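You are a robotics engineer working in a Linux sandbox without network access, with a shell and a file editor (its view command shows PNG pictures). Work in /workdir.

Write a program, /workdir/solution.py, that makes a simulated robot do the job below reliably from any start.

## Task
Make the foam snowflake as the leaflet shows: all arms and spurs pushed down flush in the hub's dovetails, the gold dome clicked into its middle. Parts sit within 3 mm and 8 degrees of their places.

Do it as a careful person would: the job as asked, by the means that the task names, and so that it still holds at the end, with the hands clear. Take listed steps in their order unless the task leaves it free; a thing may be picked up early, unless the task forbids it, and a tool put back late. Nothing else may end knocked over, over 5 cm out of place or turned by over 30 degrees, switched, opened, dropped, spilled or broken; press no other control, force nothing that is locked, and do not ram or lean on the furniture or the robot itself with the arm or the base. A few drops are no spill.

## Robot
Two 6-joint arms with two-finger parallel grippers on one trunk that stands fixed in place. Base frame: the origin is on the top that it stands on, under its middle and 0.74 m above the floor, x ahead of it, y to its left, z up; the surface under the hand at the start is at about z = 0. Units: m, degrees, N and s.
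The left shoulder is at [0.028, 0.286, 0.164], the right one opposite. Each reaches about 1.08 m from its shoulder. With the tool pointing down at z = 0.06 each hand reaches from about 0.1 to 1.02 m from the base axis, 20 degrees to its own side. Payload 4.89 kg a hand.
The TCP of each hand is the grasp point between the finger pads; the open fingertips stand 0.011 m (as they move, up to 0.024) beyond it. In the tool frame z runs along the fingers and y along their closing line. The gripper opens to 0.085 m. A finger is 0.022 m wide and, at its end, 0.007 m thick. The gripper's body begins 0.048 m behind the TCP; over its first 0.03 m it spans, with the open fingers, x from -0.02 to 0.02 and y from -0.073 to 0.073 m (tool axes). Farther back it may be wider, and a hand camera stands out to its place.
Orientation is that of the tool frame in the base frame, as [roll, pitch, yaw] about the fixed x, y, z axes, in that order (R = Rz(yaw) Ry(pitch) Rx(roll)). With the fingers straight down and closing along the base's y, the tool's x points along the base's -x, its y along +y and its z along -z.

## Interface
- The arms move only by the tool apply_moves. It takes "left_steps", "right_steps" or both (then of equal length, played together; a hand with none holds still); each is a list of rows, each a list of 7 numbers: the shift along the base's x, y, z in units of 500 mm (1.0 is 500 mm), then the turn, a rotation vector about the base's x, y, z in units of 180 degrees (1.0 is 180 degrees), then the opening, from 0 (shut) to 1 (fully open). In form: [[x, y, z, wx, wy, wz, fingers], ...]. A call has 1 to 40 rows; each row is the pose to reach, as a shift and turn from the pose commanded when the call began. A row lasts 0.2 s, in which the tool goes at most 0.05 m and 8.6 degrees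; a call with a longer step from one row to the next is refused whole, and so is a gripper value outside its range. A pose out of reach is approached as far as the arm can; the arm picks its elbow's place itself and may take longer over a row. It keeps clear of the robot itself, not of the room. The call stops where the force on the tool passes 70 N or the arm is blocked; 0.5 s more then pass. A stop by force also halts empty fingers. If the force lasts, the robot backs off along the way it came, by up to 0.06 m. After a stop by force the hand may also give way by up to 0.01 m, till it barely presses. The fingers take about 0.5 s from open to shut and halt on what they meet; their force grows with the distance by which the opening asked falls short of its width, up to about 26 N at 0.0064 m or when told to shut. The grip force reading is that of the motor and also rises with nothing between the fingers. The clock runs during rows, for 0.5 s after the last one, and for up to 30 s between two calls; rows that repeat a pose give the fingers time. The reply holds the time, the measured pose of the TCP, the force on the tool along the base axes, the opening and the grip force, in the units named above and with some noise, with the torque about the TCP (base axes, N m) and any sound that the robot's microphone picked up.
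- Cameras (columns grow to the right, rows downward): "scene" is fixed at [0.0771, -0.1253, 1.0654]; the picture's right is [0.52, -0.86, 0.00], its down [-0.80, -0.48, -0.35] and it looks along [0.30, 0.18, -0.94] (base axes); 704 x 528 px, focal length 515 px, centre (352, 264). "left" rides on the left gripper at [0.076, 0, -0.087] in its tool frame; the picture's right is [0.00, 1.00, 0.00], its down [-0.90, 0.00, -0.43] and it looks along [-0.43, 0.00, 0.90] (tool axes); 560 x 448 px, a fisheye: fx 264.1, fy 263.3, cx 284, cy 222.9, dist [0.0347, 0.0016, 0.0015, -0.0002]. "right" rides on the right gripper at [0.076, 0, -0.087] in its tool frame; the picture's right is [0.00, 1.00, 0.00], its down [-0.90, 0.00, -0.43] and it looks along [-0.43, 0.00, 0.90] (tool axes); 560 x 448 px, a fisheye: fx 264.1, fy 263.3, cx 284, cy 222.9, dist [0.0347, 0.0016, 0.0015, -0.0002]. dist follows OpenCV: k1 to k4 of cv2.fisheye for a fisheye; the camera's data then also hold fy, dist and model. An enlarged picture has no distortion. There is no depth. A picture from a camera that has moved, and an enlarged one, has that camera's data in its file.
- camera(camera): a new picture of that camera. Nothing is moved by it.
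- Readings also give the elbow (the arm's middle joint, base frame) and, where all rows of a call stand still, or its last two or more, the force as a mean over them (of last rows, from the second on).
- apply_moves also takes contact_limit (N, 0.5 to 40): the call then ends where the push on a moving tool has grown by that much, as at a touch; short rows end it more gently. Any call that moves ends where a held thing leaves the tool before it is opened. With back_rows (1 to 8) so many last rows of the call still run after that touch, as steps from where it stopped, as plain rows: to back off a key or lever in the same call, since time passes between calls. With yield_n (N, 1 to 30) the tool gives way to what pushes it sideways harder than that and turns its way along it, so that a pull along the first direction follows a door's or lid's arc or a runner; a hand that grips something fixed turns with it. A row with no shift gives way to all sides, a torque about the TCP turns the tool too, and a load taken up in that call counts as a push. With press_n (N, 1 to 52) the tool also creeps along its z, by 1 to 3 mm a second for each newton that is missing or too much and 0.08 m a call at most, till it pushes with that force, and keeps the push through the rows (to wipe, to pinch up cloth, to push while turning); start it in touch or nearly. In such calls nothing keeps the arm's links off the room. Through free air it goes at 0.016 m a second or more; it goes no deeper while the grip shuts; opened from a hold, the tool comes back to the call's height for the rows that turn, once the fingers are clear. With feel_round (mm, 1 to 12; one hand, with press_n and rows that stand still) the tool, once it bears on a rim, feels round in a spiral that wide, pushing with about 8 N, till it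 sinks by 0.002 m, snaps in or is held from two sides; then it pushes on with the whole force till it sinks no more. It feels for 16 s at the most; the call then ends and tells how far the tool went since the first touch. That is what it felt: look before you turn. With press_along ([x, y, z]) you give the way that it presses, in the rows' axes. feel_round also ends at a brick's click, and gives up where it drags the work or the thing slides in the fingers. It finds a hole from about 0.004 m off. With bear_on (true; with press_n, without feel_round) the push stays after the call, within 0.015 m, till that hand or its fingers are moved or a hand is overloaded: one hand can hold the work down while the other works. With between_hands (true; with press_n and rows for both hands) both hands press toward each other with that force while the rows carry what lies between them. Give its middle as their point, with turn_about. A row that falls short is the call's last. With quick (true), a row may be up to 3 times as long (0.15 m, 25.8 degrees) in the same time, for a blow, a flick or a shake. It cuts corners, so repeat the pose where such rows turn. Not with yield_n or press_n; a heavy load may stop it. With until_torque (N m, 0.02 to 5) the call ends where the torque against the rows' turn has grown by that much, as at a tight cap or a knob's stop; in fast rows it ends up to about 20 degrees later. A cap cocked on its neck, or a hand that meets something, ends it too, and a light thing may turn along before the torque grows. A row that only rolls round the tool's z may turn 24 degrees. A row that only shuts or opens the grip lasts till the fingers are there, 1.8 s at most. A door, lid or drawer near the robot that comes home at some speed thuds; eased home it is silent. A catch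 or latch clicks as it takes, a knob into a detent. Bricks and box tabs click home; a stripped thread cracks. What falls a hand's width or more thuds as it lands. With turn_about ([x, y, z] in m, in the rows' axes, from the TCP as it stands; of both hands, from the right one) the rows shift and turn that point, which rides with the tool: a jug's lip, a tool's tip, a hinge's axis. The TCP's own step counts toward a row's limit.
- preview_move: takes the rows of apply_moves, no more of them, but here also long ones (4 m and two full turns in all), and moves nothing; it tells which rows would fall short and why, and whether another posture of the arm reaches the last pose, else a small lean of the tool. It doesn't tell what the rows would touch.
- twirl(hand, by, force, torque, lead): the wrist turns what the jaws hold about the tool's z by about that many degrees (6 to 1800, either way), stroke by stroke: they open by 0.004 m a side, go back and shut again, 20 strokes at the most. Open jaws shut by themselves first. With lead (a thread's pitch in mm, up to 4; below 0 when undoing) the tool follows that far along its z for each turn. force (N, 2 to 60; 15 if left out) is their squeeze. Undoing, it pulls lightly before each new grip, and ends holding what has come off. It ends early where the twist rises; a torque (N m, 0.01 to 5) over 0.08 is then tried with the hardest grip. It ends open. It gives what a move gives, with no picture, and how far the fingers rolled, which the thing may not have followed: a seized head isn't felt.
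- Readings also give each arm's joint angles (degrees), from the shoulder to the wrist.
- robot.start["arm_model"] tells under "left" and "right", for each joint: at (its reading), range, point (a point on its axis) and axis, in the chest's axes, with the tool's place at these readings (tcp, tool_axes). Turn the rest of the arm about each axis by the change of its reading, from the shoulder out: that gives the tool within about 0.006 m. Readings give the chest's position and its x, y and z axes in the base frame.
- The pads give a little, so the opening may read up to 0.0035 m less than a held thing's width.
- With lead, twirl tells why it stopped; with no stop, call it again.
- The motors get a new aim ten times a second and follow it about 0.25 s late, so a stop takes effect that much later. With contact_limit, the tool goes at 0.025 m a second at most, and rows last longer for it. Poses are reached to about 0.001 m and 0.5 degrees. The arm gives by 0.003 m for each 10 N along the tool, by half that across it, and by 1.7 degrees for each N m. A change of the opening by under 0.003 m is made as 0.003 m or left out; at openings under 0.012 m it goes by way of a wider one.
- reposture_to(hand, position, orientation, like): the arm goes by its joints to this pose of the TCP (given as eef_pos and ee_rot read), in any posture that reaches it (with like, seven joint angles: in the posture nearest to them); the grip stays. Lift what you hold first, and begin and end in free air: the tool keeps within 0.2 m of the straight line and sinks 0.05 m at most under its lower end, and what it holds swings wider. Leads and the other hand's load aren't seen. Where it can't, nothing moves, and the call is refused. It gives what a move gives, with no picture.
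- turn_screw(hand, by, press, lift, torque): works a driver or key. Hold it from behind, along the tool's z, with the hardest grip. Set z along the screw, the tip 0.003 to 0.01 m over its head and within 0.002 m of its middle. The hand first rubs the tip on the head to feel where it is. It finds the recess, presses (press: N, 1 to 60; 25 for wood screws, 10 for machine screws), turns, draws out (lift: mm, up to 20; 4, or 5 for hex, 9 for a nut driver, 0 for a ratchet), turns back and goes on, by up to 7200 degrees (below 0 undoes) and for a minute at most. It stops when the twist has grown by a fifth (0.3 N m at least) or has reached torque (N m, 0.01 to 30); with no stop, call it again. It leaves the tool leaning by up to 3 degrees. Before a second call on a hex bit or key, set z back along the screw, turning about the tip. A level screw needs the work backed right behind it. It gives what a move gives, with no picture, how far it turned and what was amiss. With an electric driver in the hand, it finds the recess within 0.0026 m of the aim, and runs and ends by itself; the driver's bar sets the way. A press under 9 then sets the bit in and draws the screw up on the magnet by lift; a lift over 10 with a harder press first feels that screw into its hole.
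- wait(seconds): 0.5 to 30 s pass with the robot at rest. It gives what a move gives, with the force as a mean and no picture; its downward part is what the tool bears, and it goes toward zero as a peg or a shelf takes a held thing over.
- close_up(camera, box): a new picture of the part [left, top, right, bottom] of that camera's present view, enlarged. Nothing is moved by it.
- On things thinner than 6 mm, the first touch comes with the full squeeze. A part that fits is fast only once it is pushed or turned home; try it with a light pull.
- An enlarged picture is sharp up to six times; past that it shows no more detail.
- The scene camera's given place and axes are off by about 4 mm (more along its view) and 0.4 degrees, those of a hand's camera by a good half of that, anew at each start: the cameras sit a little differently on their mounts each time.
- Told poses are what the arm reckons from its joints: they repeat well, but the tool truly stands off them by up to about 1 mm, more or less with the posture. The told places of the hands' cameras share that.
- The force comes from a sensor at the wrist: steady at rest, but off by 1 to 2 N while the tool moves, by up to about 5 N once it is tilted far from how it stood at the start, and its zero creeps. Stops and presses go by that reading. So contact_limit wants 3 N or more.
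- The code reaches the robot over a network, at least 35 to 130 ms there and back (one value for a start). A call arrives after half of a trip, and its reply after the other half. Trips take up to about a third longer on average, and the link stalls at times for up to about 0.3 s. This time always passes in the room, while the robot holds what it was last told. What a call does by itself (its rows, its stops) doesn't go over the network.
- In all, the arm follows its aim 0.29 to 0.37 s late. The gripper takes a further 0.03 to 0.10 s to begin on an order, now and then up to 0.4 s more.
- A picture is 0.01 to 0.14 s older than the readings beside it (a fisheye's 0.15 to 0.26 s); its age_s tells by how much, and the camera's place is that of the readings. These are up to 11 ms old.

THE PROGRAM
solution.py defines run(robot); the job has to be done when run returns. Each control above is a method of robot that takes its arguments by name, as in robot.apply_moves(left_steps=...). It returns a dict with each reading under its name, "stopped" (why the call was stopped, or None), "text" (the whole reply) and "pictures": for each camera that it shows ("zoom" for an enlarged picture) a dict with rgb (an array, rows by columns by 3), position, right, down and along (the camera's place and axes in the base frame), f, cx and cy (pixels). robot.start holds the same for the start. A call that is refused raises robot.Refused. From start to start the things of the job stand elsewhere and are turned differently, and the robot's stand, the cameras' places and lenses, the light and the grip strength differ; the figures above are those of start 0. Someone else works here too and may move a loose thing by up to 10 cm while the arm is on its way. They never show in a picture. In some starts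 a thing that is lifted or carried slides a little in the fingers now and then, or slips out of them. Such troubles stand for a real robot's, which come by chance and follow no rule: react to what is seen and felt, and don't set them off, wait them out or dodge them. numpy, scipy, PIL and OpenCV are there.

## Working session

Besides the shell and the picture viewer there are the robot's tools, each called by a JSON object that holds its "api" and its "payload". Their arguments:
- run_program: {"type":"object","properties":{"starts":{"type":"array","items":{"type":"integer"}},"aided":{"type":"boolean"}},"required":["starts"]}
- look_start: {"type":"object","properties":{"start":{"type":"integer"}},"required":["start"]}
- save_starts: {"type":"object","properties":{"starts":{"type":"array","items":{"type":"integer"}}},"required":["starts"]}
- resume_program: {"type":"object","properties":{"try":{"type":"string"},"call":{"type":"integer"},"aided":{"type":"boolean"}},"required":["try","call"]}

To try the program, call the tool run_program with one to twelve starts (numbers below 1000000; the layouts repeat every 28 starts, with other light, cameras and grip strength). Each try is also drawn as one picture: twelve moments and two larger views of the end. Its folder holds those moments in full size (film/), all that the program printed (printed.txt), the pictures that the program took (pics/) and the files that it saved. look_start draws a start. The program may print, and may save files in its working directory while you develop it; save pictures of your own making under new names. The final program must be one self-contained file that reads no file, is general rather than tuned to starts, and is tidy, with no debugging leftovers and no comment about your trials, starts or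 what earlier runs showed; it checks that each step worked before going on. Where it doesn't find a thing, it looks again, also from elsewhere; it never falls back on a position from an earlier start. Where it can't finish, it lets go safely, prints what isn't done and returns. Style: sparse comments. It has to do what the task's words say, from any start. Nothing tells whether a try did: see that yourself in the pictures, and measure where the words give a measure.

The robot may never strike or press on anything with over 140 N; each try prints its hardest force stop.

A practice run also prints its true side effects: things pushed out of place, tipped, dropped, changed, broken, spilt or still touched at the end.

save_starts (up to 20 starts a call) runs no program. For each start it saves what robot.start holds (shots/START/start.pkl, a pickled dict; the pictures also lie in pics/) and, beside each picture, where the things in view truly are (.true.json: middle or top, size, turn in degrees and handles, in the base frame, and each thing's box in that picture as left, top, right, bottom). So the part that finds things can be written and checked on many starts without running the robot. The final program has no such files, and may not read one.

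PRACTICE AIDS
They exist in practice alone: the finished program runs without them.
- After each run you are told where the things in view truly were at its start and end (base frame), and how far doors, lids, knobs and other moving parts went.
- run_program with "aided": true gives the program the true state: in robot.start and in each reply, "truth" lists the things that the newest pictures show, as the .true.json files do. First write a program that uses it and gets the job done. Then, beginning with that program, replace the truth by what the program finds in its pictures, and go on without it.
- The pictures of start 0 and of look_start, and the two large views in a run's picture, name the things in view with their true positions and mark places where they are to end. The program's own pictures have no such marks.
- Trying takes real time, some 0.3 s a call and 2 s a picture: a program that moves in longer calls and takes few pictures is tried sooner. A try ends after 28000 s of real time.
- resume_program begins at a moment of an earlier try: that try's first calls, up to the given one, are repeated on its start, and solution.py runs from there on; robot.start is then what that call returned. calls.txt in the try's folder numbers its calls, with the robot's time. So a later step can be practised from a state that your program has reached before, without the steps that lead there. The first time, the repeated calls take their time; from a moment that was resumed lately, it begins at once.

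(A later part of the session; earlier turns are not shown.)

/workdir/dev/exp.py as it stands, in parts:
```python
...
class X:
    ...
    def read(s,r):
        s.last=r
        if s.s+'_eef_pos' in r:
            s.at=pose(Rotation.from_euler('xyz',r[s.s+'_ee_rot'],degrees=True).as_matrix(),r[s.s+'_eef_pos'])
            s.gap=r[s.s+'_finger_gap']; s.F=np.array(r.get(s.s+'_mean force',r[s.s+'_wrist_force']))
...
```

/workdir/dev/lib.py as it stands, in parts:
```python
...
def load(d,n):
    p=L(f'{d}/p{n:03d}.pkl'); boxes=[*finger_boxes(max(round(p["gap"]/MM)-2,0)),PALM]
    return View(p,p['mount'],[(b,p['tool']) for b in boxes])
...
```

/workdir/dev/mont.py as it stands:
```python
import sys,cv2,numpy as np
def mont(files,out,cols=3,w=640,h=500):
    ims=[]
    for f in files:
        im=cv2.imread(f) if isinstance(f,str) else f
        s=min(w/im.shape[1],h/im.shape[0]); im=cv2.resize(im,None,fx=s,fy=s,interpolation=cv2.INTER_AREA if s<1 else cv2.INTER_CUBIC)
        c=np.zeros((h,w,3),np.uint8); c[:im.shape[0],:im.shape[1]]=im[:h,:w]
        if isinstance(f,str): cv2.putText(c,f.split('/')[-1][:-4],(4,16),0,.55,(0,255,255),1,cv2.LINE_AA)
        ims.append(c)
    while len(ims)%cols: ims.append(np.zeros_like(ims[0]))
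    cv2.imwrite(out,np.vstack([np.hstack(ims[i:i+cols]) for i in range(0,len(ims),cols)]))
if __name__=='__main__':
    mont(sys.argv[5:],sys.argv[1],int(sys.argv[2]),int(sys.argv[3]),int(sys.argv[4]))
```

```bash
cd /workdir; sed -n 1,330p src/f_job.py
```

```text
# ---------------------------------------------------------------- the job

MOST_STEPS, MOST_SETBACKS = 100, 15
COARSE, FINE = (5, 3, 1.5, 0.7, 0.3), (2, 1, 0.5, 0.3)
HUB_SPREAD = spread(10, [3, 3, 10])
SURE = 0.75  # the share of a part's edges that has to show

# Places to look from: x, y to the hand's own side of the hub, z, and the hand's turn to that side.
LOOKOUTS = [(0.29, 0.08, 0.24, 0), (0.33, 0.32, 0.24, 0), (0.49, 0.28, 0.26, 0)]
MORE_LOOKOUTS = [(0.26, 0.0, 0.2, -50), (0.33, 0.2, 0.18, -30), (0.35, 0.48, 0.22, 30), (0.42, 0.12, 0.25, 110),
                 (0.5, 0.42, 0.24, 120)]


@dataclass
class Load:
    part: Part
    grasp: Grasp
    held: np.ndarray  # the part's pose in the tool frame
    sight: np.ndarray = None  # the camera's line of sight to it, likewise

    def hangs_lower(self, distance):
        """Corrects the part's distance from the camera by the height at which it was felt to touch."""
        self.held = shift(*(self.sight * np.clip(distance, -6 * MM, 6 * MM) / self.sight[2])) @ self.held


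def in_slot(error, aside=3 * MM, height=16 * MM, lean=10):
    """Is a part that is so far off its seated pose in its slot, if perhaps not down?"""
    return np.linalg.norm(error[:2, 3]) < aside and -5 * MM < error[2, 3] < height and tilt(error) < lean


class Job:
    def __init__(self, robot):
        self.robot = robot
        readings = dict(robot.wait(seconds=0.5))
        self.hands = [Hand(robot, name, readings) for name in ("right", "left")]
        self.active = None
        self.world = World()
        self.planner = Planner(self.world, self.hands)
        self.home = set()  # the slots whose part is known to be down
        self.rechecked = set()
        self.doubtful = []

    # ------------------------------------------------------------ getting about

    def travel(self, hand, goal, opening=None, rest=3):
        wide = max(hand.gap, hand.opening if opening is None else opening)
        load = hand.load and (hand.load.part, hand.load.held)
        hand.go(self.planner.route(hand, hand.at, goal, wide, load), opening, rest)

    def park(self, hand):
        goal = shift(0.35, 0.6 * hand.side, 0.34) @ FLIP
        if gap_between(hand.at, goal)[0] > 0.02:
            self.travel(hand, goal, rest=0)

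    def use(self, hand):
        for other in self.hands:
            if other is not hand:
                self.park(other)
        self.active = hand

    def visit(self, hand, goal, opening):
        """Goes to a place to look from, if the arm can."""
        self.use(hand)
        if not (hand.reaches(goal) and self.world.room(hand, goal, opening) > 8 * MM
                and hand.can_follow(self.planner.route(hand, hand.at, goal, opening))):
            return False
        self.travel(hand, goal, opening)
        return True

    def lookouts(self, hand, places):
        middle = 0.05 if self.world.kit is None else self.world.kit[1, 3]
        for x, y, z, yaw in places:
            if self.visit(hand, level(x, middle + y * hand.side, z, yaw * hand.side) @ FLIP, 0):
                yield hand.picture()

    # ------------------------------------------------------------ looking

    def fit_hub(self, view, reaches=FINE, others=()):
        world, shape = self.world, SHAPES["hub"]
        others = [*world.placed(), *others]
        at, quality = fit(view, shape, world.hub, reaches, (world.hub, HUB_SPREAD), others)
        if quality < 0.7:
            for _, guess in search(view, shape, [world.hub @ turn("z", yaw) for yaw in (-4, 0, 4)], 22, 2):
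                other, score = fit(view, shape, guess, COARSE, (guess, HUB_SPREAD), others)
                if score > quality + 0.1:
                    at, quality = other, score
        log("   hub", pp(at), tr("hub", at), "%.2f" % quality)  #D
        if quality > 0.45:
            world.hub = at
        return quality > 0.45

    def spot_hub(self, hand, wide):
        world, shape = self.world, SHAPES["hub"]
        if world.hub is not None and self.fit_hub(hand.close_up(apply(world.hub, shape.hull)), COARSE):
            return True
        facing = 0 if world.hub is None else heading(world.hub)
        for x, y, _ in TopView(wide, world.leaflet()).bright_discs():
            guesses = [level(x, y, BOARD + THICK / 2, facing + yaw) for yaw in range(-30, 30, 4)]
            found = search(wide, shape, guesses, 25, 3)
            if found and found[0][0] > 0.3:
                view = hand.close_up(apply(found[0][1], shape.hull))
                results = [fit(view, shape, guess, COARSE, (guess, HUB_SPREAD)) for _, guess in found]
                at, quality = max(results, key=lambda result: result[1])
                log("hub found", pp(at), "%.2f %.2f" % (found[0][0], quality))  #D
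                if quality > 0.45:
                    world.hub = at
                    if world.kit is None:
                        world.kit = level(*at[:2, 3], 0, heading(at))
                    return True
        return False

    def find_hub(self):
        for hand in self.hands:
            for wide in self.lookouts(hand, [(0.36, 0.06, 0.24, 0), *MORE_LOOKOUTS[:2], (0.42, -0.05, 0.3, 0)]):
                if self.spot_hub(hand, wide):
                    return
        raise Setback("the hub is not to be seen")

    def calibrate(self, hand):
        """Finds how the camera sits from two opposite looks at the hub."""
        seen = []
        for yaw in (-70, 110):
            goal = level(*self.world.hub[:2, 3], 0.12, -yaw * hand.side) @ shift(0.035) @ FLIP
            if not self.visit(hand, goal, FULL_OPENING):
                return
            view = hand.close_up(apply(self.world.hub, 1.1 * SHAPES["hub"].hull))
            if not self.fit_hub(view, COARSE):
                raise Setback("the hub is not where it was")
            seen.append(self.world.hub[:3, 3])
        centre = np.r_[np.mean(seen, axis=0)[:2], BOARD + THICK / 2]
        error = view.at[:3, :3].T @ (centre - seen[-1])
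        log("mount", hand.name, error * 1000)  #D
        if np.linalg.norm(error) > 20 * MM:
            raise Setback("two looks at the hub do not agree")
        hand.mount, hand.calibrated = shift(*error), True
        self.world.hub = moved_to(self.world.hub, centre)
        self.world.kit = level(*centre[:2], 0, (heading(self.world.kit) + heading(self.world.hub)) / 2)

    def seat_error(self, view, slot, reaches):
        """Where the part in a slot is, in the frame that it should have, and how well it was seen."""
        world, shape, seat = self.world, SHAPES[kind_of(slot)], self.world.seat(slot)
        others = [(SHAPES["hub"], world.hub), *world.placed(slot)]
        prior = seat, spread([1, 1, 4], 0.5 if slot == DOME_SLOT else 3)
        results = []
        for rise in (0, 5 * MM, 11 * MM):
            results.append(fit(view, shape, seat @ shift(z=rise), reaches, prior, others))
            if results[-1][1] > 0.8:
                break
        at, quality = max(results, key=lambda result: result[1])
        log("   seat", slot, pp(inv(seat) @ at), tr(kind_of(slot), at) if quality > 0.5 else "", "%.2f" % quality)  #D
        return inv(seat) @ at, quality

    def review_slots(self, hand, wide):
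        """Notes which slots hold a part, and which of those parts are not down."""
        world = self.world
        for slot in range(13):
            shape, seat = SHAPES[kind_of(slot)], world.seat(slot)
            if slot not in world.seated and self.seat_error(wide, slot, FINE)[1] < 0.4:
                continue
            error, quality = self.seat_error(hand.close_up(apply(seat, shape.hull)), slot, FINE)
            if quality > (0.4 if slot in world.seated else 0.6) and in_slot(error):
                world.seated.add(slot)
                if error[2, 3] > (5 if slot in self.rechecked else 2.5) * MM:
                    self.home.discard(slot)
                    self.rechecked.add(slot)
            else:
                world.seated.discard(slot)
                self.home.discard(slot)

    def review(self):
        for search_first in (self.world.hub is None, True):
            if search_first:
                self.find_hub()
            hand = self.active
            if self.visit(hand, shift(*self.world.hub[:2, 3], 0.25) @ shift(0.05) @ FLIP, FULL_OPENING):
                wide = hand.picture()
                if self.spot_hub(hand, wide):
                    if hand.calibrated and np.linalg.norm((self.world.hub - self.world.kit)[:2, 3]) > 2.5 * MM:
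                        self.world.kit = level(*self.world.hub[:2, 3], 0, heading(self.world.hub))
                    return self.review_slots(hand, wide)
        raise Setback("the hub is not to be seen from above")

    def identify(self, hand, wide, kind, spot, reach=35):
        """Looks closely for a part of this kind near the spot. Returns its pose and how well it was seen."""
        world, shape = self.world, SHAPES[kind]
        known = world.near(spot, 0.12)
        best, quality, merit, view = None, 0, 0, None
        for handicap, guesses in ways_to_lie(kind, spot):
            found = [at for score, at in search(wide, shape, guesses, reach, 6, known) if score > 0.25]
            if not found:
                continue
            if view is None or not view.inside(view.project(apply(found[0], shape.hull))).all():
                around = Box((-50, -50, -10), (50, 50, 10)).hull * (1 if kind == "arm" else 0.7)
                view = hand.close_up(apply(found[0], shape.middle) + around)
            for guess in found:
                at, score = fit(view, shape, guess, COARSE, leeway(kind, guess, 15, 25))
                if score - handicap > merit and self.is_plausible(kind, at) and colour_fits(view, kind, at):
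                    best, quality, merit = world.settled(kind, at, view.eye), score, score - handicap
            if quality > (0.9 if kind == "dome" else 0.8):
                break
        log("identify", kind, spot * 1000, "%.2f" % quality, "" if best is None else pp(best @ shift(*shape.middle)) + tr(kind, best))  #D
        return best, quality

    def note(self, kind, at, quality):
        if quality > SURE:
            self.world.loose.append(Part(kind, at))
        elif quality > 0.55:
            self.doubtful.append((quality, Part(kind, at)))

    def is_plausible(self, kind, at):
        world, shape = self.world, SHAPES[kind]
        overlap = distances(apply(at, shape.hull), world.things()) < -2 * MM
        duplicate = any(np.linalg.norm(apply(at, shape.middle) - apply(where, other.middle)) < 14 * MM
                        for other, where in world.things() if other is shape)
        return -8 * MM < world.height_over_ground(shape, at) < 35 * MM and overlap.mean() < 0.15 and not duplicate

    def missing(self):
        return [kind for kind in SLOTS
                if len(self.world.free_slots(kind)) > sum(part.kind == kind for part in self.world.loose)]

    def scan(self, hand, wide):
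        world = self.world
        for _ in range(2):
            count = len(world.loose)
            for kind, spot in TopView(wide, world.things() + world.leaflet()).blobs():
                x, y, _ = apply(inv(world.kit), spot)
                off_robot = min(np.linalg.norm(spot - other.base) for other in self.hands) > 0.085 and spot[0] > -0.02
                if kind in self.missing() and off_robot and x < 0.38 and abs(y) < 0.58:
                    self.note(kind, *self.identify(hand, wide, kind, spot))
            if len(world.loose) == count:
                break

    def scan_flake(self, hand, wide):
        """Looks for parts that lie on or against the flake, where their colour does not stand out."""
        for kind in self.missing():
            for x, y in [(0, 0), *(0.08 * turn("z", a)[:2, 0] for a in range(0, 360, 60))]:
                if kind in self.missing():
                    self.note(kind, *self.identify(hand, wide, kind, apply(self.world.hub, [x, y, 15 * MM]), 48))

    def survey(self):
        """Finds the hub, what is in it, and all loose parts."""
        world = self.world
        world.loose, self.doubtful = [], []
        self.review()
        for hand in self.hands:
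            if not hand.calibrated:
                self.calibrate(hand)
        for places in (LOOKOUTS, MORE_LOOKOUTS):
            for hand in sorted(self.hands, key=lambda hand: hand is not self.active):
                for place in places:
                    for wide in self.lookouts(hand, [place] if self.missing() else []):
                        self.scan(hand, wide)
                        if place is MORE_LOOKOUTS[0]:
                            self.scan_flake(hand, wide)
        for _, part in sorted(self.doubtful, key=lambda item: -item[0]):
            if part.kind in self.missing() and self.is_plausible(part.kind, part.at):
                log("note doubtful", part.kind)  #D
                world.loose.append(part)
        log("survey", sorted(world.seated), [p.kind for p in world.loose], "missing", self.missing())  #D

    def look_again(self, hand, part):
        """Updates a loose part's pose from close by; unless it fits well, other ways to lie are tried too."""
        world = self.world
        view = hand.close_up(apply(part.at, part.shape.hull))
        view.blockers += world.leaflet()
        prior = leeway(part.kind, part.at, 8, 10)
        at, quality = fit(view, part.shape, part.at, COARSE, prior, world.near(part.middle, 0.05, part))
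        log("   again", part.kind, pp(inv(part.at) @ at), tr(part.kind, at), "%.2f" % quality)  #D
        unmoved = np.less(gap_between(part.at, at), (5 * MM, 5)).all() and colour_fits(view, part.kind, at)
        at = world.settled(part.kind, at, view.eye)
        if quality < 0.8:
            world.loose.remove(part)
            wide = hand.picture()
            rival, score = self.identify(hand, wide, part.kind, part.middle)
            if score > max(quality + 0.1, SURE):
                at = rival
            elif quality < (0.45 if unmoved else 0.65):
                self.scan(hand, wide)
                if part.kind in self.missing():
                    raise Setback(f"the {part.kind} is not where it was")
                return
            world.loose.append(part)
        part.at = at

    def inspect(self, part):
        for hand, yaw in itertools.product(self.planner.hands_for(part.middle), (0, 90, -90, 180)):
            if self.visit(hand, level(*part.middle, yaw) @ shift(0.035, 0, 0.09) @ FLIP, FULL_OPENING):
                return self.look_again(hand, part)

    def fit_load(self, view, shape, hand):
        """The held part's pose, also if it has slid or swung between the pads, and how well it was seen."""
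        world, load = self.world, hand.load
        guess, others = hand.at @ load.held, [(SHAPES["hub"], world.hub)]
        slack = spread(4, 1) if load.part.kind == "dome" else spread([4, 1, 4], [0.7, 4, 0.7])

        def evidence(result):
            return (result[1] - 0.25) * len(view.visible_edges(shape, result[0], others)[0])

        near = fit(view, shape, guess, (3, *FINE), (guess, slack), others)
        if near[1] > 0.7:
            return near
        pivot = inv(load.held) @ shift(z=10 * MM)
        swung = [guess @ pivot @ turn("y", angle) @ inv(pivot) for angle in range(-30, 31, 6)]
        found = search(view, shape, swung, 14, 5, world.near(guess[:3, 3], 0.05, load.part))
        far = [fit(view, shape, start, COARSE, (start, slack * 2), others) for _, start in found]
        far = [result for result in far if abs((inv(guess) @ result[0])[1, 3]) < 2.5 * MM
               and result[1] > near[1] + 0.12 and evidence(result) > 1.2 * evidence(near)]
        return max(far, key=evidence, default=near)

    def look_at_load(self, hand, slot, needed=0.42):
        """Measures the held part and the hub in one picture."""
        world, load = self.world, hand.load
        kind, shape, guess = load.part.kind, load.part.shape, hand.at @ load.held
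        hub = SHAPES["hub"].hull
        if kind != "dome":
            shape = shape.squashed(min((hand.gap + 0.2 * MM) / load.grasp.width, 1))
            hub = apply(turn("z", 30 * slot), [[0, -0.04, 0.01], [0, 0.04, 0.01]])
        view = hand.close_up(np.r_[apply(guess, shape.hull[shape.hull[:, 0] < 45 * MM]), apply(world.hub, hub)])
        at, quality = self.fit_load(view, shape, hand)
        log("   load", pp(inv(guess) @ at), tr(kind, at), "%.2f" % quality)  #D
        if quality < needed:
            raise Setback(f"the {kind} is not to be seen in the fingers")
        if not self.fit_hub(view, (3, *FINE), [(shape, at)]):
            raise Setback("the hub is not where it was")
        # Depth rests on the width of squashed foam. Its error shows whenever the part has not slid across the view.
        change, sight = at[:3, 3] - guess[:3, 3], unit(at[:3, 3] - view.eye)
        if abs(change @ unit(np.cross(sight, at[:3, 1]))) < 1.5 * MM and gap_between(guess, at)[1] < 4:
            hand.depth_errors[kind] = change @ sight
```

```bash
cd /workdir; sed -n 331,600p src/f_job.py
```

```text
        load.held = inv(hand.at) @ shift(*(-sight * hand.depth_errors[kind])) @ at
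        load.sight = hand.at[:3, :3].T @ sight

    # ------------------------------------------------------------ handling

    def take(self, hand, part, grasp):
        tool = grasp.on(part)
        hand.go([backed(tool, 30 * MM)], grasp.opening, rest=0)
        stopped = all(hand.follow([tool], step=5 * MM, limit=5) for _ in range(2))
        if stopped or gap_between(hand.at, tool)[0] > 3 * MM:
            self.planner.failed.append(tool)
            raise Setback("the fingers met something on their way down")
        hand.grip(0)
        if not 0.4 * grasp.width < hand.gap < grasp.width + 3 * MM:
            self.planner.failed.append(tool)
            hand.grip(grasp.opening)
            raise Setback(f"the {part.kind} is not between the fingers")
        held = inv(hand.at) @ part.at @ grasp.skew
        nominal = inv(grasp.tool)
        hand.load = Load(part, grasp, moved_to(nominal, [held[0, 3], nominal[1, 3], held[2, 3]]))
        way_out = [shift(z=15 * MM) @ hand.aim, lifted(hand.aim)]
        hand.go(way_out if hand.can_follow(way_out) else [backed(hand.aim, HOVER)])
        self.check_load(hand)

    @staticmethod
    def check_load(hand):
        if hand.gap < 0.4 * hand.load.grasp.width:
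            raise Setback(f"the {hand.load.part.kind} slipped out of the fingers")

    def release(self, hand):
        """Opens a little and draws the fingers off the part."""
        hand.grip(hand.load.grasp.width + RELEASE)
        self.world.loose = [part for part in self.world.loose if part is not hand.load.part]
        hand.load = None
        hand.follow([backed(hand.aim, 35 * MM)], step=15 * MM, rest=0)
        hand.grip(max(hand.opening, 50 * MM))

    def put_down(self, hand, goal):
        load = hand.load
        tool = goal @ inv(load.held)
        self.travel(hand, lifted(tool), rest=0)
        self.check_load(hand)
        above = shift(z=15 * MM) @ tool
        for _ in range(3):  # the force reading wavers in motion, so a touch that comes too early is tried again
            hand.follow([above, tool] if hand.at[2, 3] > above[2, 3] else [tool], step=4 * MM, limit=4)
            if hand.at[2, 3] < tool[2, 3] + 5 * MM:
                break
        self.release(hand)
        self.world.loose.append(self.planner.landing(load.part, load.grasp, goal))

    def line_up(self, hand, slot, target):
        """Brings the held part to a pose given in the hub's frame, by what the camera shows."""
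        for _ in range(4):
            hand.go([self.world.hub @ target @ inv(hand.load.held)], rest=2)
            self.check_load(hand)
            self.look_at_load(hand, slot)
            error = untwist(inv(self.world.hub @ target) @ hand.aim @ hand.load.held)
            log("   error", error * [1e3, 1e3, 1e3, 57.3, 57.3, 57.3])  #D
            if (np.abs(error) < spread([0.8, 0.6, 1.2], 1.5)).all():
                return

    def insert(self, hand, slot, goal):
        world, load = self.world, hand.load
        kind, seat = load.part.kind, inv(world.hub) @ goal
        depth = Dome.PEG if slot == DOME_SLOT else THICK

        def tool(height, nudge=0.0):
            return world.hub @ seat @ shift(nudge, 0, height) @ inv(load.held)

        def lower(path, step, limit):
            """Lowers the part. Returns the height at which it bears on something, or None."""
            stopped = hand.follow(path, step=step, rest=2, limit=limit)
            self.check_load(hand)
            push = hand.force[2] - free
            if stopped or push > 3.5 or hand.at[2, 3] > path[-1][2, 3] + 1.5 * MM:
                return hand.at[2, 3] - tool(0)[2, 3] + push * 0.1 * MM

        self.travel(hand, tool(depth + 30 * MM), rest=0)
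        for nudge in np.array([0, 0, 0.8, -0.8]) * MM:
            self.check_load(hand)
            hand.go([tool(depth + 14 * MM)], rest=2)
            free = hand.force[2]
            self.look_at_load(hand, slot)
            short = next((height for height in np.arange(0, 7, 1.5) * MM
                          if world.room(hand, tool(height), load.grasp.width + RELEASE, load.part) > 0), None)
            swung = gap_between(inv(load.held), load.grasp.tool)[1] > 4
            if short is None or (swung and not hand.reaches(tool(short))):
                raise Setback(f"the {kind} has slid too far in the fingers")
            self.line_up(hand, slot, seat @ shift(nudge, 0, depth + 2.5 * MM))
            height = lower([tool(depth + 2 * MM, nudge), tool(0.65 * depth, nudge)], 1.2 * MM, 10)
            if height is None:
                height = lower([tool(short + (0.5 if slot == DOME_SLOT else -0.6) * MM)], 2.5 * MM, 8)
                if height is None or height < 0.6 * depth:
                    break
            log("note blocked %.1f" % ((height - depth) * 1000))  #D
            load.hangs_lower(height - depth + 0.8 * MM)
        else:
            raise Setback(f"the {kind} does not enter the hub")
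        if slot != DOME_SLOT and height is not None and 1.5 * MM < height < 6 * MM:
            log("note bottomed %.1f" % (height * 1000))  #D
            load.hangs_lower(height)
            hand.follow([tool(0.3 * MM)], step=0.6 * MM, limit=5)
        self.look_at_load(hand, slot, needed=0.3)
        error = inv(world.hub @ seat) @ hand.at @ load.held
        log("   in", pp(error))  #D
        if not in_slot(error, 5 * MM, depth - 3 * MM, 18):
            raise Setback(f"the {kind} has not gone into the hub")
        self.release(hand)
        world.seated.add(slot)

    def press(self, hand, slot, force):
        """Pushes the part in a slot down with the fingertips. Returns how far above its seat they were stopped."""
        top = Dome.SKIRT + Dome.CAP if slot == DOME_SLOT else THICK / 2
        spot = apply(self.world.seat(slot), [0, 0, top + fingertip(0)])
        tool = level(*spot, heading(hand.at) + 180) @ FLIP
        hand.go([shift(z=30 * MM) @ tool], 6 * MM * (kind_of(slot) == "arm"), rest=2)
        free = hand.force[2]
        hand.follow([shift(z=-14 * MM) @ tool], step=2 * MM, limit=force)
        height = hand.at[2, 3] - tool[2, 3] + (hand.force[2] - free) * 0.25 * MM
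        log("note felt %.1f" % (height * 1000))  #D
        hand.follow([shift(z=40 * MM) @ tool], rest=0)
        hand.grip(50 * MM)
        return height

    def stand_over(self, slot):
        """The hand that now hovers where it sees the slot."""
        seat = self.world.seat(slot)
        if self.active and np.linalg.norm((self.active.at[:3, 3] - apply(seat, [0.02, 0, 0.05]))) < 0.035:
            return self.active
        for hand, yaw in itertools.product(self.planner.hands_for(seat[:3, 3]), (0, 40, -40)):
            if self.visit(hand, seat @ turn("z", yaw) @ shift(0.02, 0, 0.06) @ FLIP, 50 * MM):
                return hand
        raise Setback("no hand gets over the hub")

    def finish(self, slot):
        """Sees to it that a part that is in its slot is flush, and that the dome has clicked."""
        hand, shape = self.stand_over(slot), SHAPES[kind_of(slot)]
        latched, felt_down = slot != DOME_SLOT or "snap" in hand.heard, False
        for force in (18, 28, 36, None):
            seat = self.world.seat(slot)
            view = hand.close_up(np.r_[apply(seat, shape.hull), apply(self.world.hub, SHAPES["hub"].hull)])
            if not self.fit_hub(view):
                raise Setback("the hub is not where it was")
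            error, quality = self.seat_error(view, slot, FINE)
            if quality < 0.5 or not in_slot(error):
                break
            proud = (apply(error, shape.middle) - shape.middle)[2]
            most, steepest = (4.5 * MM, 7) if felt_down else (1.5 * MM, 5)
            if latched and proud < most and tilt(error) < steepest:
                self.home.add(slot)
                return
            if force:
                felt_down = self.press(hand, slot, force + 6 * (slot == DOME_SLOT)) < 1.6 * MM
                latched = latched or "snap" in hand.heard or force > 30
        self.world.seated.discard(slot)
        raise Setback(f"the {kind_of(slot)} does not sit in the hub")

    def let_go(self, hand):
        """Sets down whatever the hand holds, and gets the hand clear."""
        hand.follow([backed(hand.at, max(2 * MM, 0.085 - hand.at[2, 3]))], step=15 * MM)
        load = hand.load
        if load and hand.gap > 3 * MM:
            here = apply(hand.at @ load.held, load.part.shape.middle)
            for goal in itertools.islice(self.planner.free_places(hand, load.part, load.grasp, here), 0, 60, 5):
                try:
                    if hand.can_follow(self.planner.route(hand, hand.at, goal @ inv(load.held), hand.gap)):
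                        return self.put_down(hand, goal)
                except (Setback, self.robot.Refused):
                    if hand.gap < 3 * MM:
                        break
            else:
                hand.follow([moved_to(hand.at, [*hand.at[:2, 3], 0.03])], step=3 * MM, limit=3)
                return self.release(hand)
        hand.load = None

    # ------------------------------------------------------------ the order of work

    def is_workable(self, plan):
        hand, grasp = plan.hand, plan.grasp
        self.use(hand)
        pick, place = grasp.on(plan.part), plan.goal @ grasp.tool
        try:
            there = self.planner.route(hand, hand.at, backed(pick, HOVER), max(grasp.opening, LOOK_OPENING))
            across = self.planner.route(hand, lifted(pick), lifted(place), grasp.width, (plan.part, inv(grasp.tool)))
        except Setback:
            return False
        return hand.can_follow(there[::-3][::-1] + [pick] + across[::-3][::-1] + [place, backed(place, 35 * MM)])

    def choose(self, kind):
        """The best workable plan; where there is none, the parts are measured from closer by."""
        for part in [None, *(part for part in self.world.loose if part.kind == kind)]:
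            if part in self.world.loose:
                self.inspect(part)
            plan = next(filter(self.is_workable, self.planner.plans(kind, self.active)), None)
            if plan:
                return plan
        self.planner.failed.clear()
        raise Setback(f"no {kind} is to be had")

    def step(self, kind):
        plan = self.choose(kind)
        hand, part, grasp = plan.hand, plan.part, plan.grasp
        log("PLAN", hand.name, part.kind, pp(part.at @ shift(*part.shape.middle)), "slot", plan.slot, "lean %.0f" % (180 - tilt(grasp.on(part))), "roll", grasp.roll, "w %.0f skew %.0f" % (grasp.width * 1000, gap_between(np.eye(4), grasp.skew)[1]), "" if plan.slot is not None else pp(plan.goal))  #D
        before = part.at
        self.travel(hand, backed(grasp.on(part), HOVER), max(grasp.opening, LOOK_OPENING))
        self.planner.failed.append(grasp.on(part))  # until the part is seen to lie as planned
        self.look_again(hand, part)
        distance, angle = gap_between(before, part.at)
        if part not in self.world.loose or distance > 10 * MM or angle > 12:
            return
        self.planner.failed.pop()
        if not self.planner.can_take(hand, part, grasp, 0):
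            return
        self.take(hand, part, grasp)
        if plan.slot is None:
            self.put_down(hand, plan.goal)
        else:
            hand.heard = ""
            self.insert(hand, plan.slot, plan.goal)

    def build(self):
        world, known, setbacks = self.world, False, 0
        for _ in range(MOST_STEPS):
            try:
                if not known:
                    if self.active:
                        self.let_go(self.active)
                    self.survey()
                    known = True
                if world.seated - self.home:
                    self.finish(min(world.seated - self.home))
                elif world.next_kind():
                    self.step(world.next_kind())
                else:
                    self.review()
                    if len(self.home) == 13:
                        return
                    known = world.next_kind() is None
            except (Setback, self.robot.Refused, ValueError) as why:
                print(f"Looking again: {why}.")
                log("SETBACK", why)  #D
                known, setbacks = False, setbacks + 1
                if setbacks == MOST_SETBACKS:
                    return

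    def leave(self):
        for hand in sorted(self.hands, key=lambda hand: hand is not self.active):
            for action in [self.let_go] * (hand is self.active) + [self.park]:
                try:
                    action(hand)
                except (Setback, self.robot.Refused) as why:
                    print(f"The {hand.name} hand did not get clear: {why}.")


def run(robot):
    job = Job(robot)
    try:
        job.build()
    finally:
        undone = Counter(kind_of(slot) for slot in range(13) if slot not in job.home)
        if undone:
            print("Not done, still to be seated:", ", ".join(f"{count} {kind}" for kind, count in undone.items()))
        else:
            print("The snowflake is complete.")
        job.leave()
```

```bash
cd /workdir; grep -n "slid too far" runs/042_start447/log.txt; grep -n "not to be seen in the fingers" runs/042_start441/log.txt; n=$(grep -n "slid too far" runs/042_start447/log.txt | head -1 | cut -d: -f1); sed -n "$((n-14)),$((n+14))p" runs/042_start447/log.txt | cut -c1-220; echo -------; n=$(grep -n "not to be seen in the fingers" runs/042_start441/log.txt | head -1 | cut -d: -f1); sed -n "$((n-14)),$((n+14))p" runs/042_start441/log.txt | cut -c1-220
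```

```text
100:  95 SETBACK the spur has slid too far in the fingers
248: 212 SETBACK the spur is not to be seen in the fingers
  80    mv r [ 349.8 -599.9  339.7] err [ 0.2  0.1  0.3 -0.2  0.  -0. ] F [-0.2 -0.6 -0.6] gap 0.0 
  80 PLAN left spur [292.88  63.69  22.  ] rpy [  0.     0.   -79.62] slot 10 lean 0 roll 0 w 16 skew 0 
  84    mv l [293.8  58.8  99.2] err [ 0.02  0.03  0.39  0.1  -0.1  -0.02] F [-0.3 -0.6  0.1] gap 45.2 
  84    pic 33 l (560, 560)
  84    again spur [-0.73 -0.52  0.16] rpy [-0.31 -0.17 -0.02] TRUE [292.  63.  22.] yaw -80 tilt 0 seen-true [0.23 1.31 0.2 ] 0.99
  86    mv l [293.2  59.5  69.6] err [ 0.18  0.09 -0.01  0.1  -0.1  -0.04] F [-0.4 -0.8  0.9] gap 25.2 
  88    mv l [293.6  59.2  39.3] err [-0.19  0.43  0.29  0.1  -0.1  -0.04] F [-0.7  0.1  0.4] gap 25.2 
  90    mv l [293.6  59.2  39.4] err [-0.19  0.43  0.19  0.1  -0.1  -0.04] F [ 0.  -0.2  1.1] gap 9.2 
  92    mv l [293.3  59.3  89.1] err [-0.03  0.15  0.49  0.1  -0.1  -0.04] F [-0.7 -0.7 -0.5] gap 9.2 
  94    mv l [415.   16.4  89.3] err [-0.35  0.39 -0.1   0.13 -0.13 -0.03] F [-0.4 -0.2  0.3] gap 9.2 
  95    mv l [415.   17.1  73.2] err [ 0.22  0.82  0.    0.13 -0.13 -0.03] F [-0.1  0.   1. ] gap 9.2 
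  95    pic 34 l (560, 560)
  95    load [ 3.92  1.17 21.2 ] rpy [-0.86  7.71  1.18] TRUE [411.  23.  56.] yaw -59 tilt 1 seen-true [ 4.54 -3.95 19.28] 0.59
  95    hub [376.91  81.07  21.79] rpy [-0.25  0.11  0.19] TRUE [377.  80.  22.] yaw -90 tilt 0 seen-true [-0.09  1.07 -0.21] 0.86
  95 SETBACK the spur has slid too far in the fingers
  97    mv l [414.7  17.2  84.5] err [ 0.24 -0.29  0.5   0.    0.    0.1 ] F [ 0.  -0.3  0.1] gap 9.2 
 101    mv l [ 394.4 -150.7   69. ] err [-0.05  0.47  0.8   0.32 -0.21 -0.01] F [-0.1 -0.7  0.8] gap 9.2 
 104    mv l [ 397.9 -150.6   43.1] err [ -2.06   0.45 -22.93  -0.18  -0.01  -0.  ] F [ 0.2 -0.1  1.4] gap 9.2 stopped in row 9 (left hand): the force on the tool changed by as much as was asked; the c
 105    mv l [ 397.8 -150.7   43. ] err [ -1.95   0.35 -22.85  -0.18  -0.01  -0.  ] F [-0.5 -0.2  1.7] gap 9.2 stopped in row 3 (left hand): the force on the tool changed by as much as was asked; the c
 106    mv l [ 397.9 -150.7   43. ] err [ -2.05   0.35 -22.83  -0.06   0.09   0.1 ] F [ 0.1 -0.9  0.8] gap 9.2 stopped in row 2 (left hand): the force on the tool changed by as much as was asked; the c
 108    mv l [ 397.7 -150.6   42.9] err [ 0.21  0.09  0.07  0.49 -0.2  -0.1 ] F [-0.7 -0.3 -0.1] gap 23.6 
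 109    mv l [ 393.5 -150.8   78.1] err [-0.28  0.47 -0.37  0.49 -0.2  -0.1 ] F [-0.6 -1.3  0.4] gap 23.9 
 111    mv l [ 393.5 -150.9   78.1] err [-0.29  0.37 -0.37  0.49 -0.2  -0.1 ] F [-0.4 -0.8  0.5] gap 49.7 
 114    mv l [427.1  80.8 249.3] err [-0.19 -0.27  0.7   0.2  -0.2   0.  ] F [-0.2 -1.2 -0.2] gap 85.1 
 114    pic 35 l (448, 560)
 114    pic 36 l (560, 560)
 114    hub [377.32  80.64  22.71] rpy [-0.26 -0.11  0.17] TRUE [377.  80.  22.] yaw -90 tilt 0 seen-true [0.32 0.64 0.71] 0.89
 114    seat 0 [-0.32 -0.22 -1.34] rpy [ 0.19 -0.57 -0.06]  0.30
 114    seat 1 [-0.49 -0.05 -2.02] rpy [-0.04 -0.81  0.2 ]  0.12
-------
 191    mv l [349.4 599.7 340.3] err [ 0.6 -0.3 -0.3  0.1  0.   0. ] F [ 0.3  0.  -0.4] gap 49.5 
 191 PLAN right spur [327.05 244.4   22.  ] rpy [  0.     0.   176.03] slot 2 lean 0 roll 0 w 16 skew 0 
 195    mv r [ 561.2 -253.5  219.6] err [-0.25  0.18  0.39  0.1   0.    0.12] F [-0.1 -0.2 -0.5] gap 45.2 
 200    mv r [322.  244.2  99.9] err [-0.02  0.55 -0.31 -0.2  -0.2   0.23] F [ 0.3 -0.4 -0.3] gap 45.2 
 200    pic 77 r (560, 560)
 200    again spur [ 1.23 -0.71 -0.21] rpy [ 0.07 -0.13  0.  ] TRUE [326. 246.  22.] yaw 176 tilt 0 seen-true [-0.13 -0.8  -0.18] 0.99
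 202    mv r [321.  245.8  69.7] err [ 0.02 -0.26 -0.11 -0.2  -0.2   0.23] F [0.  0.3 0. ] gap 30.0 
 204    mv r [321.2 245.8  39.5] err [ 0.22 -0.28  0.09 -0.2  -0.2   0.23] F [ 0.1 -0.2  0. ] gap 30.0 
 205    mv r [321.2 245.8  39.4] err [ 0.22 -0.28  0.19 -0.2  -0.2   0.23] F [0.1 0.  0.1] gap 9.2 
 207    mv r [321.  245.7  89.8] err [ 0.03 -0.16 -0.21 -0.2  -0.2   0.23] F [ 0.3 -0.2 -0.9] gap 9.2 
 211    mv r [415.4  44.2  88.3] err [-0.16 -0.05  0.43  0.14  0.03 -0.07] F [-0.5  0.2  0. ] gap 8.9 
 212    mv r [415.5  43.8  72.7] err [ 0.06 -0.38  0.03 -0.06 -0.07 -0.07] F [-0.2  0.   0. ] gap 8.9 
 212    pic 78 r (560, 560)
 212    load [-2.84  0.01  1.61] rpy [ 0.07  1.15 -0.21] TRUE [412.  39.  44.] yaw 60 tilt 9 seen-true [-0.38 -1.89 12.74] 0.24
 212 SETBACK the spur is not to be seen in the fingers
 214    mv r [415.3  43.6  85.1] err [ 0.32  0.12 -0.1   0.    0.    0.  ] F [ 0.4 -0.1 -0.4] gap 8.9 
 217    mv r [443.  190.1  89.3] err [ 0.01  0.04  0.04 -0.   -0.3  -0.1 ] F [0.1 0.  0.1] gap 8.9 
 220    mv r [443.2 189.9  54.2] err [ -0.19  -0.16 -14.86  -0.    -0.3   -0.1 ] F [-0.4  0.  -0.2] gap 9.2 stopped in row 11 (right hand): the force on the tool changed by as much as was asked; the
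 221    mv r [443.  190.2  53.6] err [  0.01   0.14 -14.26  -0.    -0.1   -0.2 ] F [-0.1  0.  -0.3] gap 9.2 stopped in row 3 (right hand): the force on the tool changed by as much as was asked; the 
 222    mv r [443.1 190.2  53.1] err [ -0.09   0.14 -13.76   0.     0.    -0.1 ] F [0.2 0.2 0.2] gap 9.2 stopped in row 2 (right hand): the force on the tool changed by as much as was asked; the 
 224    mv r [443.1 190.2  53.1] err [0. 0. 0. 0. 0. 0.] F [ 0.1  0.1 -0.2] gap 24.1 
 225    mv r [443.  190.3  88.4] err [ 0.1  0.1 -0.3 -0.  -0.1  0. ] F [ 0.   0.  -0.9] gap 24.1 
 227    mv r [443.  190.3  88.3] err [ 0.1  0.1 -0.2 -0.   0.   0.5] F [ 0.2 -0.1 -0.7] gap 50.2 
 230    mv r [427.9 -20.3 250.2] err [ 0.03 -0.22 -0.2  -0.    0.    0.4 ] F [-0.2  0.2 -0.6] gap 84.8 
 230    pic 79 r (448, 560)
 230    pic 80 r (560, 560)
 230    hub [376.78 -21.05  22.46] rpy [-0.08 -0.09 -0.04] TRUE [377. -20.  22.] yaw -90 tilt 0 seen-true [-0.22 -1.05  0.46] 0.89
 230    seat 0 [-0.15 -0.12 -0.54] rpy [ 0.11 -0.29 -0.07]  0.36
 230    seat 1 [-0.16 -0.06 -0.44] rpy [ 0.01 -0.4   0.12]  0.08
```

```bash
cd /workdir; cat dev/lib.py; cat dev/dbg.py; cat dev/build.py; cat dev/sum.py
```

```text
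import sys,glob,pickle,time,json
sys.path.insert(0,'/workdir/dev')
for _f in sorted(glob.glob('/workdir/src/*.py')): exec(compile(open(_f).read(),_f,'exec'))
from mont import mont
np.set_printoptions(precision=2,suppress=True,linewidth=160)
def L(f): return pickle.load(open(f,'rb'))
def draw(view,items,s=1,others=()):
    im=cv2.resize(view.rgb[:,:,::-1],None,fx=s,fy=s,interpolation=cv2.INTER_CUBIC)
    for k,(shape,at) in enumerate(items):
        o=[x for j,x in enumerate(items) if j!=k]+list(others)
        pts,t=view.visible_edges(shape,at,o)
        if len(pts)==0: continue
        uv,n,off,w=view.find_edges(at,pts,t,3)
        ok=((w>.1)&(abs(off)<1.3)).any(1)
        for p,g in zip(uv,ok): cv2.circle(im,tuple(np.round(((p+.5)*s-.5)*16).astype(int).tolist()),20,(0,200,0) if g else (0,0,255),-1,cv2.LINE_AA,4)
    return im
def pp(m): 
    return f"{m[:3,3]*1000} rpy {Rotation.from_matrix(m[:3,:3]).as_euler('xyz',degrees=True)}"
def log(*a): print(*a)
def keep(*a): pass
def load(d,n):
    p=L(f'{d}/p{n:03d}.pkl'); boxes=[*finger_boxes(max(round(p["gap"]/MM)-2,0)),PALM]
    return View(p,p['mount'],[(b,p['tool']) for b in boxes])
def tr(*a): return ''
import pickle, time
np.set_printoptions(precision=2, suppress=True, linewidth=200)
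LOG = open('log.txt', 'w', buffering=1)
_n = [0]; _t0 = time.time(); _rt = [0]; KEEP = [True]
def log(*a): print('%4.0f' % _rt[0], *a, file=LOG)
def pp(m): return f"{m[:3,3]*1000} rpy {Rotation.from_matrix(m[:3,:3]).as_euler('xyz',degrees=True)}"
def logmove(h, to, r):
    _rt[0] = r.get('t', 0)
    extra = [l for l in r['text'].split('\n') if l.startswith('heard')]
    log('   mv', h.name[0], h.at[:3, 3] * 1000, 'err', untwist(inv(to) @ h.at) * [1e3, 1e3, 1e3, 57.3, 57.3, 57.3], 'F', h.force, 'gap %.1f' % (h.gap * 1000), (r['stopped'] or '')[:90], *extra)
def keep(h, pic):
    _n[0] += 1
    p = dict(pic); p['tool'] = h.at; p['gap'] = h.gap; p['mount'] = h.mount
    pickle.dump(p, open('p%03d.pkl' % _n[0], 'wb'))
    log('   pic', _n[0], h.name[0], pic['rgb'].shape[:2])
TRUTH = [[]]
class _Spy:
    def __init__(s, r): s._r = r
    def __getattr__(s, n):
        a = getattr(s._r, n)
        if n == 'Refused' or not callable(a): return a
        def f(**k):
            out = a(**k)
            if out.get('truth'): TRUTH[0] = out['truth']['things'] if isinstance(out['truth'], dict) else out['truth']
            return out
        return f
def tr(kind, at):
    c = [t for t in TRUTH[0] if t['name'].endswith(kind)]
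    if not c: return ''
    m = apply(at, SHAPES[kind].middle if kind != 'dome' else [0, 0, .006])
    t = min(c, key=lambda t: np.linalg.norm(t['centre'] - m))
    return 'TRUE %s yaw %.0f tilt %.0f seen-true %s' % (np.array(t['centre']) * 1000, t['yaw'], t['tilt'], (m - t['centre']) * 1000)
_run = run
def run(robot): return _run(_Spy(robot))
import sys,glob,re
final='final' in sys.argv
extra=[a for a in sys.argv[1:] if a.endswith('.py')]
src=''.join(open(f).read() for f in sorted(glob.glob('/workdir/src/*.py')))
if final:
    src=''.join(l for l in src.splitlines(True) if not l.rstrip().endswith('#D'))
else:
    src+='\n'+open('/workdir/dev/dbg.py').read()+''.join('\n'+open(f).read() for f in extra)
open('/workdir/solution.py','w').write(src)
compile(src,'solution.py','exec'); print(len(src.splitlines()),'lines')
import sys,re,glob
import numpy as np
def nums(s): return [float(x) for x in re.findall(r'-?\d+\.?\d*(?:e-?\d+)?',s)]
for d in sys.argv[1:]:
    L=open(d+'/log.txt').read().splitlines()
    q={k:[] for k in('load','hub','again','identify')}; ev=[]; fmax=0; seats=[]
    for i,l in enumerate(L):
        w=l.split()
        if len(w)<2: continue
        if w[1] in('load','hub','again') and 'found' not in l: q[w[1]].append(float(w[-1]))
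        if w[1]=='PLAN': ev.append(('%s%s%s'%(w[2][0],w[3][0].upper(),re.search(r'slot (\w+)',l).group(1).replace('None','>')+('F' if not ' roll 0 ' in l else ''))))
        if w[1]=="SETBACK": ev.append("!slip" if "slipped" in l else "!natslip" if "left the tool" in l else "\n   !!line %d: %s\n  "%(i+1," ".join(w[2:])[:60]))
        if w[1]=='preview': ev.append('(pv)')
        if w[1]=='note': ev.append('{%s}'%' '.join(w[2:]))
        if w[1]=='survey' and not l.endswith('missing []'): ev.append('<missing %s>'%l.split('missing')[1])
        if w[1]=='mv':
            F=nums(re.search(r'F \[(.*?)\]',l).group(1)); fmax=max(fmax,np.linalg.norm(F))
            if 'stopped' in l: ev.append('*')
            if 'heard' in l: ev.append('~'+l.split('heard:')[1].strip())
    print(d.split('/')[-1],'t',L[-1].split()[0],'Fmax %.0f'%fmax,' '.join('%s %.2f/%.2f'%(k,min(v),np.median(v)) for k,v in q.items() if v)); print('  ',' '.join(ev))
```

```bash
cd /workdir; cat > dev/t34.py <<'E'
exec(open('/workdir/dev/lib.py').read())
a=load('runs/042_start447',34); b=load('runs/042_start441',78)
cv2.imwrite('pics/t34.png',np.hstack([a.rgb[:,:,::-1],b.rgb[:,:,::-1]]))
E
python dev/t34.py
```

```text
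(no output)
```

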